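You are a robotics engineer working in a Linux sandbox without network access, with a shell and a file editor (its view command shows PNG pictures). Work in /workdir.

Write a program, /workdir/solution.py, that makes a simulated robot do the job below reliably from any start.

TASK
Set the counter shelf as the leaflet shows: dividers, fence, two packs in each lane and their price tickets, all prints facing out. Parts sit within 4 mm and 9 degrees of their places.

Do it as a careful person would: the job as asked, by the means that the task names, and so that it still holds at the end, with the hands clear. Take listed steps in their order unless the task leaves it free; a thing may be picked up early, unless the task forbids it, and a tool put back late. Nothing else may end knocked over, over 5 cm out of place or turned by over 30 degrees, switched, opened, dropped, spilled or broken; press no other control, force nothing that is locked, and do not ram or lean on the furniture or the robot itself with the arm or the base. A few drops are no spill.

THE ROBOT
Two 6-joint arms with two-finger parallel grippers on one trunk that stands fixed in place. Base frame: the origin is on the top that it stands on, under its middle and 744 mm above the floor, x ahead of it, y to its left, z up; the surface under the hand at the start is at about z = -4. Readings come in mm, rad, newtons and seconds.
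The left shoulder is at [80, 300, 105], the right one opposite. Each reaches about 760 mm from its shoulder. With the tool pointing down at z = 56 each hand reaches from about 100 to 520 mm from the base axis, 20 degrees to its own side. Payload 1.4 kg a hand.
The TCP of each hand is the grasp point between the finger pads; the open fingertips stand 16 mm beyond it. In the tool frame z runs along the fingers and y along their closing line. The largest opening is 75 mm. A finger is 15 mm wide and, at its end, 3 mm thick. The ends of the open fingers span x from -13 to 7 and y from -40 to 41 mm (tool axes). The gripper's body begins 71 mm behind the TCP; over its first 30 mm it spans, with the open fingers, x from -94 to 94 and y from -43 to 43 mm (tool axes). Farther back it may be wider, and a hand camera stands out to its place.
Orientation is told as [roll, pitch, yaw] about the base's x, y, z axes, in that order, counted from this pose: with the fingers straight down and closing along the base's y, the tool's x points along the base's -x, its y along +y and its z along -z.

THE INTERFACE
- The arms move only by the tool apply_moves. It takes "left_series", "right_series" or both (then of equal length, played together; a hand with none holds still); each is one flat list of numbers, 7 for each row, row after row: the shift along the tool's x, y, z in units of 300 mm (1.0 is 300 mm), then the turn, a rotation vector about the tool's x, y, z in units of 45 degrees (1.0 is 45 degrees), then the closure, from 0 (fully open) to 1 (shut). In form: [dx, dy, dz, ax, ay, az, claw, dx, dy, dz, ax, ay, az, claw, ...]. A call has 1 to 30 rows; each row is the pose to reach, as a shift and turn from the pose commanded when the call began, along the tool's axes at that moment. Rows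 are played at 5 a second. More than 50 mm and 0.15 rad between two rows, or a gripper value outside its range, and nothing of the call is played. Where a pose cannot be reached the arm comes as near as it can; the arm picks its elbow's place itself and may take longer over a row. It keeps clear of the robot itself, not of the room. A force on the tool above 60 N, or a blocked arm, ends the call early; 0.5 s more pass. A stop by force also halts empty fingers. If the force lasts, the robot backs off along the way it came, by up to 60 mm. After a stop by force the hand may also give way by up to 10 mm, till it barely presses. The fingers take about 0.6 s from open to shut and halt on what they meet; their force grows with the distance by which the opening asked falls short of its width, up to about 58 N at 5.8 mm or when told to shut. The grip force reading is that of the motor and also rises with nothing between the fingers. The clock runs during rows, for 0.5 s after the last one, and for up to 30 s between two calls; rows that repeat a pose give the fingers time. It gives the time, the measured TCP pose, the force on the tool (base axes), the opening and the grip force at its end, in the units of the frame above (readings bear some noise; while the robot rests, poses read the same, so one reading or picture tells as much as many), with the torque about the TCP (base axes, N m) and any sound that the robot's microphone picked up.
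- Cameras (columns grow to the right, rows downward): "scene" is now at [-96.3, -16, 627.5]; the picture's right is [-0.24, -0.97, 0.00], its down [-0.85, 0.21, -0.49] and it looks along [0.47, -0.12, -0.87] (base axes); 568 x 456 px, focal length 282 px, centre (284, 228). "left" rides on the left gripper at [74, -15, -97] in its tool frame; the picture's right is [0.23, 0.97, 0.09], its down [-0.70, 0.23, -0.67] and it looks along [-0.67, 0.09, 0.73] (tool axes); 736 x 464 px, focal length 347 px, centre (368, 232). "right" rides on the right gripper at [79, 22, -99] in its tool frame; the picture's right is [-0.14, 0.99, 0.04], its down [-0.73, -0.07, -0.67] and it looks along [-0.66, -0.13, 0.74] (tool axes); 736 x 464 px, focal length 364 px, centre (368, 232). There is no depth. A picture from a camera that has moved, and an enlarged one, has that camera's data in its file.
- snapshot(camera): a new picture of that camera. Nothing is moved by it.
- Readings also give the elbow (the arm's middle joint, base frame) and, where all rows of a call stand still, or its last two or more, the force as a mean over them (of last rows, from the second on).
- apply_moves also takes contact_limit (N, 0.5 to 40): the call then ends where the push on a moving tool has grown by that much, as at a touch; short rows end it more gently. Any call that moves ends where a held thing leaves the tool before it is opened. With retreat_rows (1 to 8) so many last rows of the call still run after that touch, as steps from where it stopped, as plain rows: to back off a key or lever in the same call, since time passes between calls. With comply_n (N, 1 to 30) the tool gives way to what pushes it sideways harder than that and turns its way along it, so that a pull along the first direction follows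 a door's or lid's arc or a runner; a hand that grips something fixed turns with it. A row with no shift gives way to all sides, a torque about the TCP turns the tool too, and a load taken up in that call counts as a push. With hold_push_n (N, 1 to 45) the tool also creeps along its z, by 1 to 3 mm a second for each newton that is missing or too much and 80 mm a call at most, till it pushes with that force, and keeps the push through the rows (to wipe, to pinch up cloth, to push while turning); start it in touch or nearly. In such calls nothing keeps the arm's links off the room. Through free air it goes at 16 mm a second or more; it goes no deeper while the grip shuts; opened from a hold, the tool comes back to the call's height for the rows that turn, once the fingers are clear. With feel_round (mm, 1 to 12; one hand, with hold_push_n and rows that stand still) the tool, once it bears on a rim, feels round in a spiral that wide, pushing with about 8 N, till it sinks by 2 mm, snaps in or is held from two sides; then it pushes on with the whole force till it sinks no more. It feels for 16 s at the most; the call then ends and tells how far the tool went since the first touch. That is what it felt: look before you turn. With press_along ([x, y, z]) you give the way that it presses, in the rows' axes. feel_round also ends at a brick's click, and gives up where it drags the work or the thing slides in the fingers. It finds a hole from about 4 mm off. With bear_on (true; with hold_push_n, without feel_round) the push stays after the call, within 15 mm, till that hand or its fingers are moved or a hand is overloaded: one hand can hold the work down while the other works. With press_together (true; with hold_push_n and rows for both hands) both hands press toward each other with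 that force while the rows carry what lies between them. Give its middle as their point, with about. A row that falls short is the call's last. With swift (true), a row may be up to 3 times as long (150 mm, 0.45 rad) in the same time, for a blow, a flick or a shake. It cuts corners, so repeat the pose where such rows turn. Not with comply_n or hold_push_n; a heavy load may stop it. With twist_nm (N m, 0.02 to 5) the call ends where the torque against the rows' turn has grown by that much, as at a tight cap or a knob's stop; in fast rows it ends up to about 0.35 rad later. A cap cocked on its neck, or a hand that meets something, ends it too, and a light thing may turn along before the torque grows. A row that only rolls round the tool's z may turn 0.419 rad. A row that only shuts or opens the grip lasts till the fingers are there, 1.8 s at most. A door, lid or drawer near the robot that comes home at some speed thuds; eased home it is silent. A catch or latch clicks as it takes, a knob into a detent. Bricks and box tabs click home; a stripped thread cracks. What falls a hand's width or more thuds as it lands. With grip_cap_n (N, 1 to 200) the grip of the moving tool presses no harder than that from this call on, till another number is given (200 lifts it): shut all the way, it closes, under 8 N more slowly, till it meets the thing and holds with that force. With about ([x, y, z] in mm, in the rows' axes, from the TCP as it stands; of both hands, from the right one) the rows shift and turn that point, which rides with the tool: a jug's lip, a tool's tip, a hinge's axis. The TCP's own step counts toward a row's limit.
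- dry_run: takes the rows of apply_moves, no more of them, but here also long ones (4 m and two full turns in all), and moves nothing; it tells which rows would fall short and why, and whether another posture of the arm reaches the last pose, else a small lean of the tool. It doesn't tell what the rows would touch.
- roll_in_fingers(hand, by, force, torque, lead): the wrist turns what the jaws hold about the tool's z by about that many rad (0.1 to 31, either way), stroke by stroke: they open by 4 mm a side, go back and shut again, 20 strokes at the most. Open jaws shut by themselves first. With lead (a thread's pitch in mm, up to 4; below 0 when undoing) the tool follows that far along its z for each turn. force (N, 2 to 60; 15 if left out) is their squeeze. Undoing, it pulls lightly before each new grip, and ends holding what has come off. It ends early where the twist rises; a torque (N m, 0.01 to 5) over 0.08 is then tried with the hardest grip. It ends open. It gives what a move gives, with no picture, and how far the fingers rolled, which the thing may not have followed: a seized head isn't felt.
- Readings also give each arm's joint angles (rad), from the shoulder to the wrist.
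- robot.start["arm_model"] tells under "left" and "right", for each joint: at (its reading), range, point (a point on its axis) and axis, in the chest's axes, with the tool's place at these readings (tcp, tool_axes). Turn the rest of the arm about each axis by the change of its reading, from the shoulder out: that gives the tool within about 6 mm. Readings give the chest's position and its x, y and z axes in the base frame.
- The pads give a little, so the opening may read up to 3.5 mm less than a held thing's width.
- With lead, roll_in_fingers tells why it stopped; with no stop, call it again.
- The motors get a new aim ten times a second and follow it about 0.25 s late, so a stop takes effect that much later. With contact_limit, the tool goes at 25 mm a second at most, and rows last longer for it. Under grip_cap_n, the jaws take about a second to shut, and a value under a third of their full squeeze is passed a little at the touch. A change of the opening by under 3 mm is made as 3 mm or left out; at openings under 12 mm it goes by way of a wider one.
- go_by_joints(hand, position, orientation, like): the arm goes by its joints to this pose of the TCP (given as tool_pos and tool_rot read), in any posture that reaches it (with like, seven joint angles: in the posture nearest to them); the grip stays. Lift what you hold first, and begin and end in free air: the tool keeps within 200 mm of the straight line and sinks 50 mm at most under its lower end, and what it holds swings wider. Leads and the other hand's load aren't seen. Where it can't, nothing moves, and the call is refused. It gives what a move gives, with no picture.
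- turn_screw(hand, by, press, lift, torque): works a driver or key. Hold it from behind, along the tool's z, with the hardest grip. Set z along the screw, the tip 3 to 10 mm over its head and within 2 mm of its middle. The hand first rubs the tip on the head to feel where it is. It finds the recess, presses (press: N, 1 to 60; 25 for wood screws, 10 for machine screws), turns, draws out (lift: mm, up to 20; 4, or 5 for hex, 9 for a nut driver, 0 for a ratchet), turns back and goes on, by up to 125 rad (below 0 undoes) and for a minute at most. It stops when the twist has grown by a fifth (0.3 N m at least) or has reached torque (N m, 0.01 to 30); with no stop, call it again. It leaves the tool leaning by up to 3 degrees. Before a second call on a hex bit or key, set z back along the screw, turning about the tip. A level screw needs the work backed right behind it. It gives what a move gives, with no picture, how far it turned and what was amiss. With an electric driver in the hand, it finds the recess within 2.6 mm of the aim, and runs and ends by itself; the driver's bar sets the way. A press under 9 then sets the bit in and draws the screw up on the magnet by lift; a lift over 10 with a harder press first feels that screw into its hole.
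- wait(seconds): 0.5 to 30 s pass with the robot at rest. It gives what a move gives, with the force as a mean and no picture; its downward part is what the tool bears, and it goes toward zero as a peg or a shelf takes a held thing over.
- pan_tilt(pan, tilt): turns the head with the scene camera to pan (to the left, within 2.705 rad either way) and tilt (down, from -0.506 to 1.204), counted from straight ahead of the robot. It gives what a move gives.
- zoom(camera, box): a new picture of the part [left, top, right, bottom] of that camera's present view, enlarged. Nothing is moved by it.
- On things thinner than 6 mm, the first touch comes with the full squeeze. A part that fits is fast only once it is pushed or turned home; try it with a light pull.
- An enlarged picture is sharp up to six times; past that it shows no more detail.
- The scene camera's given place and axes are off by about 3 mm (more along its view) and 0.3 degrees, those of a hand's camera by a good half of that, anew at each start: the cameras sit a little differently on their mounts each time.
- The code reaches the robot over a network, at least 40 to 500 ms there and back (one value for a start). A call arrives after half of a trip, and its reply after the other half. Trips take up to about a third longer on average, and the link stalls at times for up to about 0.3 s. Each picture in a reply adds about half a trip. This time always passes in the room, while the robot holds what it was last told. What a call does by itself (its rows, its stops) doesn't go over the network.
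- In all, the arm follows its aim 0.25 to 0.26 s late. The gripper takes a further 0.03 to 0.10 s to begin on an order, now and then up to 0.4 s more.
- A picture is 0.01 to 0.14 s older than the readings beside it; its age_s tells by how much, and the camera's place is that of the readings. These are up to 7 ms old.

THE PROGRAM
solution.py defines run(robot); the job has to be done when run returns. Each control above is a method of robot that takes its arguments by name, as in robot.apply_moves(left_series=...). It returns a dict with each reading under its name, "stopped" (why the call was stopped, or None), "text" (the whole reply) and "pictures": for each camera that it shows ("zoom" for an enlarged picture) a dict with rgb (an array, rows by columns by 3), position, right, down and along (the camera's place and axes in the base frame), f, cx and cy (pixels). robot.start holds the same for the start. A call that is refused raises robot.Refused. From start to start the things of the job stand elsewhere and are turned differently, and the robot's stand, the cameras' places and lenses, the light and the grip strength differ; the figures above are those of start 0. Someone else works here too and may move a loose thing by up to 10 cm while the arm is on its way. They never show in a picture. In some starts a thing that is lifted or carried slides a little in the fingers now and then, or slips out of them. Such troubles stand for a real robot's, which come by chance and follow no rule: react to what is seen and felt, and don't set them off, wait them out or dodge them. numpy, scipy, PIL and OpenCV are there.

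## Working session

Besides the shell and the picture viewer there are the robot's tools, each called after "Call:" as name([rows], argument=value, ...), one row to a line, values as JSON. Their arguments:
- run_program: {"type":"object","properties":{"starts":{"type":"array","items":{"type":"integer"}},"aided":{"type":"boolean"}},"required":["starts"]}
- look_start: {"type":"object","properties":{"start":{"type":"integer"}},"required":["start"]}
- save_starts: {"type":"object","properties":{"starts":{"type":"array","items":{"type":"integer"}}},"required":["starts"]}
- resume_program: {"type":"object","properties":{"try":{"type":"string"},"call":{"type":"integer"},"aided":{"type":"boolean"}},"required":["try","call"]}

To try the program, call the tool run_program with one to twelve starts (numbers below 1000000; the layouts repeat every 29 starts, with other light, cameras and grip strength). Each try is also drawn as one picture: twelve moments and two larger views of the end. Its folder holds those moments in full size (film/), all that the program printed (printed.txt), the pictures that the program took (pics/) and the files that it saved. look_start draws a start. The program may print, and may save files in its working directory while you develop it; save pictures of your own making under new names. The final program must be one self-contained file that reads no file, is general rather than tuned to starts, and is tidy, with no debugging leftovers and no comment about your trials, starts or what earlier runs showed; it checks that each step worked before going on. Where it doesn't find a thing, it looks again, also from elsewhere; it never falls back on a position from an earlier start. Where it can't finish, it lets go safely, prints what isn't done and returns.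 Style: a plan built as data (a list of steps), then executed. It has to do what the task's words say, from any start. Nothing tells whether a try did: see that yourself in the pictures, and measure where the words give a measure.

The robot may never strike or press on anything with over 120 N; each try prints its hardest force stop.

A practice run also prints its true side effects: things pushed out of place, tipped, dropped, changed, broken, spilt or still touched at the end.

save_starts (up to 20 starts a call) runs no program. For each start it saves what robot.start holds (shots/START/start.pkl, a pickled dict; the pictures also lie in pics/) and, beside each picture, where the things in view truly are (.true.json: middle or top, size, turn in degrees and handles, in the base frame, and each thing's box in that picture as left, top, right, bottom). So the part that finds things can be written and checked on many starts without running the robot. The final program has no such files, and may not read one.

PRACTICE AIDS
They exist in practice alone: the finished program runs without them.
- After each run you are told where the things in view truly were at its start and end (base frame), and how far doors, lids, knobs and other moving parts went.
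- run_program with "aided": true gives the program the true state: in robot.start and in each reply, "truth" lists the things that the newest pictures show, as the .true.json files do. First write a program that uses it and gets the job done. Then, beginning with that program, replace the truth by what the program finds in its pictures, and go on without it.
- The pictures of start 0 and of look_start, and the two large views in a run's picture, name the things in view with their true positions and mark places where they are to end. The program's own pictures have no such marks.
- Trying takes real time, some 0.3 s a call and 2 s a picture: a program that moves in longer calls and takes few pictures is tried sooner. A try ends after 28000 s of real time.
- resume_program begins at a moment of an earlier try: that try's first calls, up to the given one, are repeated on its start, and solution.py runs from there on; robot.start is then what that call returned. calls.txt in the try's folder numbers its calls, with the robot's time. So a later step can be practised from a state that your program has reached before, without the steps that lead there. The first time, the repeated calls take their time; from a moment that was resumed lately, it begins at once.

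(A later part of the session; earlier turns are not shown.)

```bash
cd /workdir && cat dev/gr2.py; cat exp/e35.py; python dev/gr2.py '038_*' '039_*' '040_*' '041_*' | cut -c1-900
```

```text
import pickle,sys,glob
for run in sorted(glob.glob('/workdir/runs/'+sys.argv[1])):
    f=open(run+'/replies.pkl','rb'); print(run); t=0; out=[]; was=False
    while True:
        try: c,n,k,r,p=pickle.load(f)
        except EOFError: break
        if n=='apply_moves':
            h='left' if 'left_series' in k else 'right'; cap=k.get('grip_cap_n'); crack='heard: crack' in r['text']
            if cap or crack or was: out.append(f"c{c} cap{cap} {k[h+'_series'][-1]:.2f} dt{r['time']-t:.1f} w{r[h+'_gripper_width']} F{r[h+'_grasp_force']}"+' CRACK'*crack)
            was=bool(cap) and k[h+'_series'][-1]==1
        t=r.get('time',t)
    print('\n'.join(out[int(sys.argv[2]):int(sys.argv[3])]))

def _act(w,arm,openings,cap,tag=None):
    rows=[x for o in openings for x in (0,0,0,0,0,0,float(1-min(max(o,0),75)/75))]
    t=D.t; r=w.rig.read(w.rig.robot.apply_moves(**{arm.hand+'_series':rows},grip_cap_n=cap)); w.rig.closure[arm]=rows[-1]
    if r['stopped']: w.rig.aim[arm]=arm.q; w.rig.adrift.add(arm)
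    crack='heard: crack' in r['text']; D.crack|=crack
    return f"{arm.opening}/{arm.grip_force}"+'!'*crack+'S'*bool(r['stopped'])+(f"({D.t-t:.1f})" if tag else '')
WAYS={
 'E6':lambda W:[([W-1.2]*3,6)],
 'E7':lambda W:[([W-1.8]*3,7.5)],
 'C10':lambda W:[([W-1.2]*3,10)],
 'C20':lambda W:[([W-1.2]*3,20)],
 'D':lambda W:[(list(np.linspace(W+5,W-1.2,20))+[W-1.2],200)],
 'B8':lambda W:[([0]*3,8.2)],
 'B10':lambda W:[([0]*3,10)],
 'B12':lambda W:[([0]*3,12)],
 'A':lambda W:[([0]*3,14)],
}
def close_on_part(w):
    arm,W=w.move.arm,w.move.grip.width; D.crack=False
    order=D.orders[D.k%len(D.orders)]; D.k+=1
    for name in order:
        out=[]
        for k in range(D.reps):
            s=[_act(w,arm,o,cap,k==0) for o,cap in WAYS[name](W)]
            o,cap=WAYS[name](W)[-1]
            if k==0: s.append(_act(w,arm,o[-1:]*5,cap))
            out.append('>'.join(s)); _act(w,arm,[W+(8,15,11)[k%3]]*2,max(cap,14))
            if D.crack: break
        _say('TRY',w.move.part,round(W,1),name,' '.join(out))
        if D.crack: break
    raise Setback('test')
Worker.close_on_part=close_on_part
def _run(robot):
    w=Worker(robot); world=w.world; D.k=int(w.rig.pictures['scene']['rgb'].sum())%4
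    for arm in w.rig.arms: w.rig.wake(arm)
    persist(w,lambda:world.lanes,w.survey)
    for arm in w.rig.arms: persist(w,lambda:arm.sightings>=5,w.calibrate,arm)
    for arm in w.rig.arms: arm.is_allowed=lambda *a:False
    for part in [p for p in world.loose if p.kind=='pack' and p.colour in D.colours]:
        if D.calls>520: break
        try:
            takes=ways_to_take(world,w.rig.arms,part)
            move=best_move(world,[Move(room.arm,part,grip,site,site,cost+grip.cost+(grip.width<43)) for cost,room,grip,site in takes])
            if move: w.take(move)
        except Setback as s: _say('PRINT',s); w.back_off()
    D.truth=[]

import os
def close_on_part(w):
    arm,W=w.move.arm,w.move.grip.width; D.crack=False
    if not hasattr(D,'j'): D.j=os.urandom(1)[0]
    play,cap,rows=D.ways[D.j%len(D.ways)]; D.j+=1; out=[]
    for k in range(D.reps):
        _act(w,arm,[W+play]*2,D.rel or cap)
        out.append(_act(w,arm,rows(W,play),cap,k==0))
        if D.crack: break
    _act(w,arm,[W+12]*2,14)
    _say('TRY',w.move.part,round(W,1),play,cap,len(rows(W,play)),' '.join(out))
    raise Setback('test')
Worker.close_on_part=close_on_part
/workdir/runs/038_start32Traceback (most recent call last):
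  File "/workdir/dev/gr2.py", line 12, in <module>
    print('\n'.join(out[int(sys.argv[2]):int(sys.argv[3])]))
                        ~~~^^^^^^^^^^^^^
ValueError: invalid literal for int() with base 10: '039_*'
```

```bash
cd /workdir && for r in runs/038_* runs/039_* runs/040_* runs/041_*; do echo $r $(tail -1 $r/solution.py | cut -c1-200); grep TRY $r/log.txt | sed -E 's/^ *[0-9]+ c[0-9]+ TRY //; s/ pack//' | cut -c1-220; done | awk '/^runs/{k=substr($1,1,8); if(k==p){print $1; next}; p=k} {print}'
```

```text
runs/038_start32 D.only=[0,4,5,6,7]
runs/038_start49
runs/038_start51
runs/038_start52
runs/039_start32 D.only=[4,5,6,7]
runs/039_start49
runs/039_start51
runs/039_start52
runs/040_start32 D.reps=3; D.colours=('red','orange'); D.orders=[['E6','E7','C10','B8','B10','B12'],['B8','B10','C10','C20','D','E6'],['C10','E7','D','B10','B8','B12'],['B10','B8','E6','C20','B12','A']]
red 53.1 C10 53.0/4.6(2.4)>53.0/5.1 51.5/0.1!S
orange 38.7 B10 38.6/6.2(2.6)>38.6/6.2 37.8/10.2 37.8/9.4
orange 38.7 B8 37.6/10.6(2.0)>37.6/10.8 37.6/10.3 37.6/9.7
orange 38.7 E6 37.8/0.2!S(1.7)>37.8/0.1
orange 53.1 E6 52.1/2.7S(2.4)>52.1/3.0S 51.9/0.2!
runs/040_start49
red 51.8 B10 50.3/7.4(2.6)>50.3/6.8 49.9/8.4 49.9/7.7
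red 51.8 B8 49.5/8.7(2.2)>49.5/9.0 49.5/8.5 49.5/8.4
red 51.8 E6 50.7/2.1(1.5)>50.7/1.8 50.7/0.5 50.7/0.1
red 51.8 C20 51.5/0.0(1.6)>51.5/0.0 51.5/0.1 51.1/0.0
red 51.8 B12 49.5/7.9(2.0)>49.5/7.7 49.5/7.7 48.4/9.3
red 51.8 A 48.0/9.9(2.2)>48.0/9.2 48.0/9.9 46.8/10.4!
orange 37.8 E6 36.7/0.1!S(2.4)>36.7/0.0
red 51.8 B8 50.3/8.6(2.8)>50.3/8.8 50.3/8.4 49.9/7.4
red 51.8 B10 49.9/8.4(2.0)>49.9/8.4 50.3/7.5 48.4/7.1
red 51.8 C10 49.5/1.1(2.3)>49.5/0.9 50.7/0.0 50.7/0.2
red 51.8 C20 50.7/0.1(1.6)>50.7/0.1 49.5/1.0 51.5/0.2
red 51.8 D 50.3/0.1(5.0)>50.3/0.0 50.3/0.1 50.3/0.1
red 51.8 E6 50.3/0.1(1.6)>50.3/0.1 50.7/0.1 51.9/0.1
runs/040_start51
red 49.5 B10 48.3/10.6(2.7)>48.3/10.0 48.1/11.4 48.3/9.7
red 49.5 B8 48.6/6.7(2.1)>48.6/7.2 48.8/5.3 48.4/8.7
red 49.5 E6 48.0/0.1!S(2.3)>48.0/0.1
orange 49.5 E6 47.9/0.1!S(2.3)>47.9/0.0
red 49.5 B8 48.3/11.2(2.9)>48.3/11.3 48.3/11.0 48.3/9.8
red 49.5 B10 48.6/6.9(2.0)>48.6/7.1 48.3/10.7 48.1/11.2
red 49.5 C10 48.6/6.9(2.3)>48.6/7.4 48.1/0.1!S
runs/040_start52
red 51.3 E6 50.2/8.6S(2.9)>50.2/8.8 50.5/4.0 50.2/7.7
red 51.3 E7 50.2/6.9(2.0)>50.2/6.5 50.2/5.7 49.8/8.4
red 51.3 C10 50.5/3.9(1.9)>50.5/3.9 49.8/8.8 51.7/0.0
red 51.3 B8 49.4/8.8(2.4)>49.4/9.1 49.0/9.0 49.4/7.1
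red 51.3 B10 48.6/10.1(2.4)>48.6/9.3 49.0/6.3 49.0/6.3
red 51.3 B12 48.6/9.1(2.2)>48.6/8.9 46.7/9.6!
orange 51.3 B8 50.5/7.2(2.9)>50.5/6.9 49.4/7.6 49.8/5.3
orange 51.3 B10 49.0/7.3(2.1)>49.0/7.7 48.3/8.2 47.5/8.9!
red 37.4 C10 36.5/6.9(3.1)>36.5/7.5 35.3/7.9S 37.6/0.1
red 37.4 E7 35.0/8.1(2.0)>35.0/8.6 35.7/3.0 35.3/4.6
red 37.4 D 36.5/0.1(5.1)>36.5/0.1 36.5/0.1 36.5/0.0
red 37.4 B10 35.0/8.3(2.6)>35.0/8.2 34.6/8.6 33.8/9.6!
orange 51.3 B10 50.5/9.9(3.0)>50.5/9.7 50.2/9.9 50.2/9.9
orange 51.3 B8 49.8/9.8(2.0)>49.8/10.6 49.0/10.4 49.4/7.5
orange 51.3 E6 49.4/9.2(1.8)>49.4/9.5 49.8/3.9 50.9/0.1
orange 51.3 C20 50.2/1.6(2.0)>50.2/2.1 50.2/0.0!
runs/041_start32 D.reps=10; D.rel=0; D.colours=('red','orange'); S=lambda W,p:[0]*3; D.ways=[(2.5,8.2,S),(18,8.2,S),(7,8.0,S),(7,8.2,lambda W,p:list(np.linspace(W+p,0,16)[1:])),(7,10,S)]
red 53.1 7 8.2 15 51.7/7.2(3.8) 51.5/7.5 50.7/8.0 50.9/5.9 50.4/8.0 50.2/8.1 49.8/8.2 49.6/8.6 50.0/6.7 49.6/8.4
orange 38.7 7 10 3 37.8/10.2(2.0) 38.2/6.9 37.2/11.2 37.6/6.9 37.0/11.0 37.0/11.2 37.0/11.2 37.0/10.7 37.0/11.9 37.0/10.8
orange 53.1 2.5 8.2 3 52.6/9.1(1.4) 52.2/9.7 52.1/9.9 52.1/9.2 52.1/8.3 52.1/8.9 52.1/8.1 52.1/9.3 52.1/9.1 52.1/8.6
runs/041_start49
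red 51.9 18 8.2 3 49.9/8.0(2.5) 50.3/5.7 50.3/5.5 49.9/8.1 50.3/6.4 49.5/8.2 49.5/8.6 48.8/5.6 48.4/9.3 48.4/8.3
orange 37.8 7 8.0 3 35.9/5.5(2.1) 35.1/9.7 35.5/9.6 35.1/10.3 35.1/9.6 35.1/9.3 35.1/9.6 35.1/9.5 35.1/9.8 35.1/9.1
red 51.9 7 8.2 15 50.3/8.5(3.8) 49.9/8.2 49.9/6.8 49.9/5.6 49.9/5.2 49.5/8.5 49.5/5.9 49.1/8.8 48.8/9.3 48.8/7.6
runs/041_start52
red 51.3 7 8.0 3 50.9/5.9(2.0) 50.5/7.7 50.9/6.7 50.2/8.7 50.2/7.1 50.2/6.2 50.2/6.2 49.8/7.7 50.2/7.2 50.2/6.4
orange 51.3 7 8.2 15 50.5/7.4(4.2) 50.5/6.5 50.5/6.3 50.5/6.5 50.5/5.8 50.5/6.4 50.2/7.5 49.8/7.5 49.8/6.2 49.8/6.0
red 37.4 7 10 3 36.5/7.5(2.0) 36.5/6.8 36.5/5.9 33.8/9.2!
orange 51.3 2.5 8.2 3 50.9/6.8(1.5) 50.2/9.9 50.2/9.7 50.2/9.3 50.2/9.4 50.2/9.8 50.2/10.0 50.2/9.7 50.2/9.8 50.2/10.3
runs/041_start61
orange 38.8 2.5 8.2 3 37.8/7.7(1.5) 37.5/9.1 37.2/9.0 37.2/8.4 37.2/8.9 37.2/8.9 37.2/8.9 36.9/9.1 36.9/10.4 36.9/9.1
red 53.2 18 8.2 3 51.6/5.8(2.5) 51.3/6.4 51.3/5.5 48.6/7.3!
runs/041_start78
red 51.8 7 8.2 15 50.8/9.2(4.0) 51.2/6.8 50.8/9.2 50.8/9.7 51.2/6.4 50.5/10.7 51.2/6.9 51.2/5.1 50.8/8.7 51.2/5.5
red 51.8 7 10 3 50.8/9.0(2.1) 51.2/5.8 50.8/8.6 50.8/9.8 51.2/6.2 50.5/12.3 50.8/7.3 50.5/12.3 50.8/7.5 50.5/9.4
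orange 37.8 2.5 8.2 3 37.0/11.2(1.9) 37.3/6.7 37.0/11.7 37.0/11.8 37.0/10.0 36.6/10.2 36.6/10.1 36.6/12.1 36.6/9.4 37.0/9.1
runs/041_start81
red 51.2 2.5 8.2 3 51.5/7.5(1.4) 51.1/12.6 51.5/8.0 51.5/7.3 51.1/11.9 51.5/7.3 51.5/9.3 51.5/7.4 51.1/10.9 51.5/7.4
orange 51.2 18 8.2 3 51.5/8.0(3.0) 51.1/12.5 51.5/8.0 51.1/12.2 51.5/8.4 51.1/12.3 51.5/7.6 51.5/6.4 51.1/12.1 51.5/7.2
red 37.3 7 8.0 3 37.8/7.1(1.8) 37.5/10.3 37.5/11.4 37.5/12.1 37.5/11.1 37.5/11.8 37.5/11.7 37.5/11.5 37.5/7.7 37.5/10.6
orange 51.2 7 8.2 15 51.5/7.9(3.8) 51.5/10.5 51.1/10.7 51.1/10.4 51.5/7.9 51.5/7.7 51.1/10.6 51.1/11.3 51.1/11.5 51.5/8.3
```

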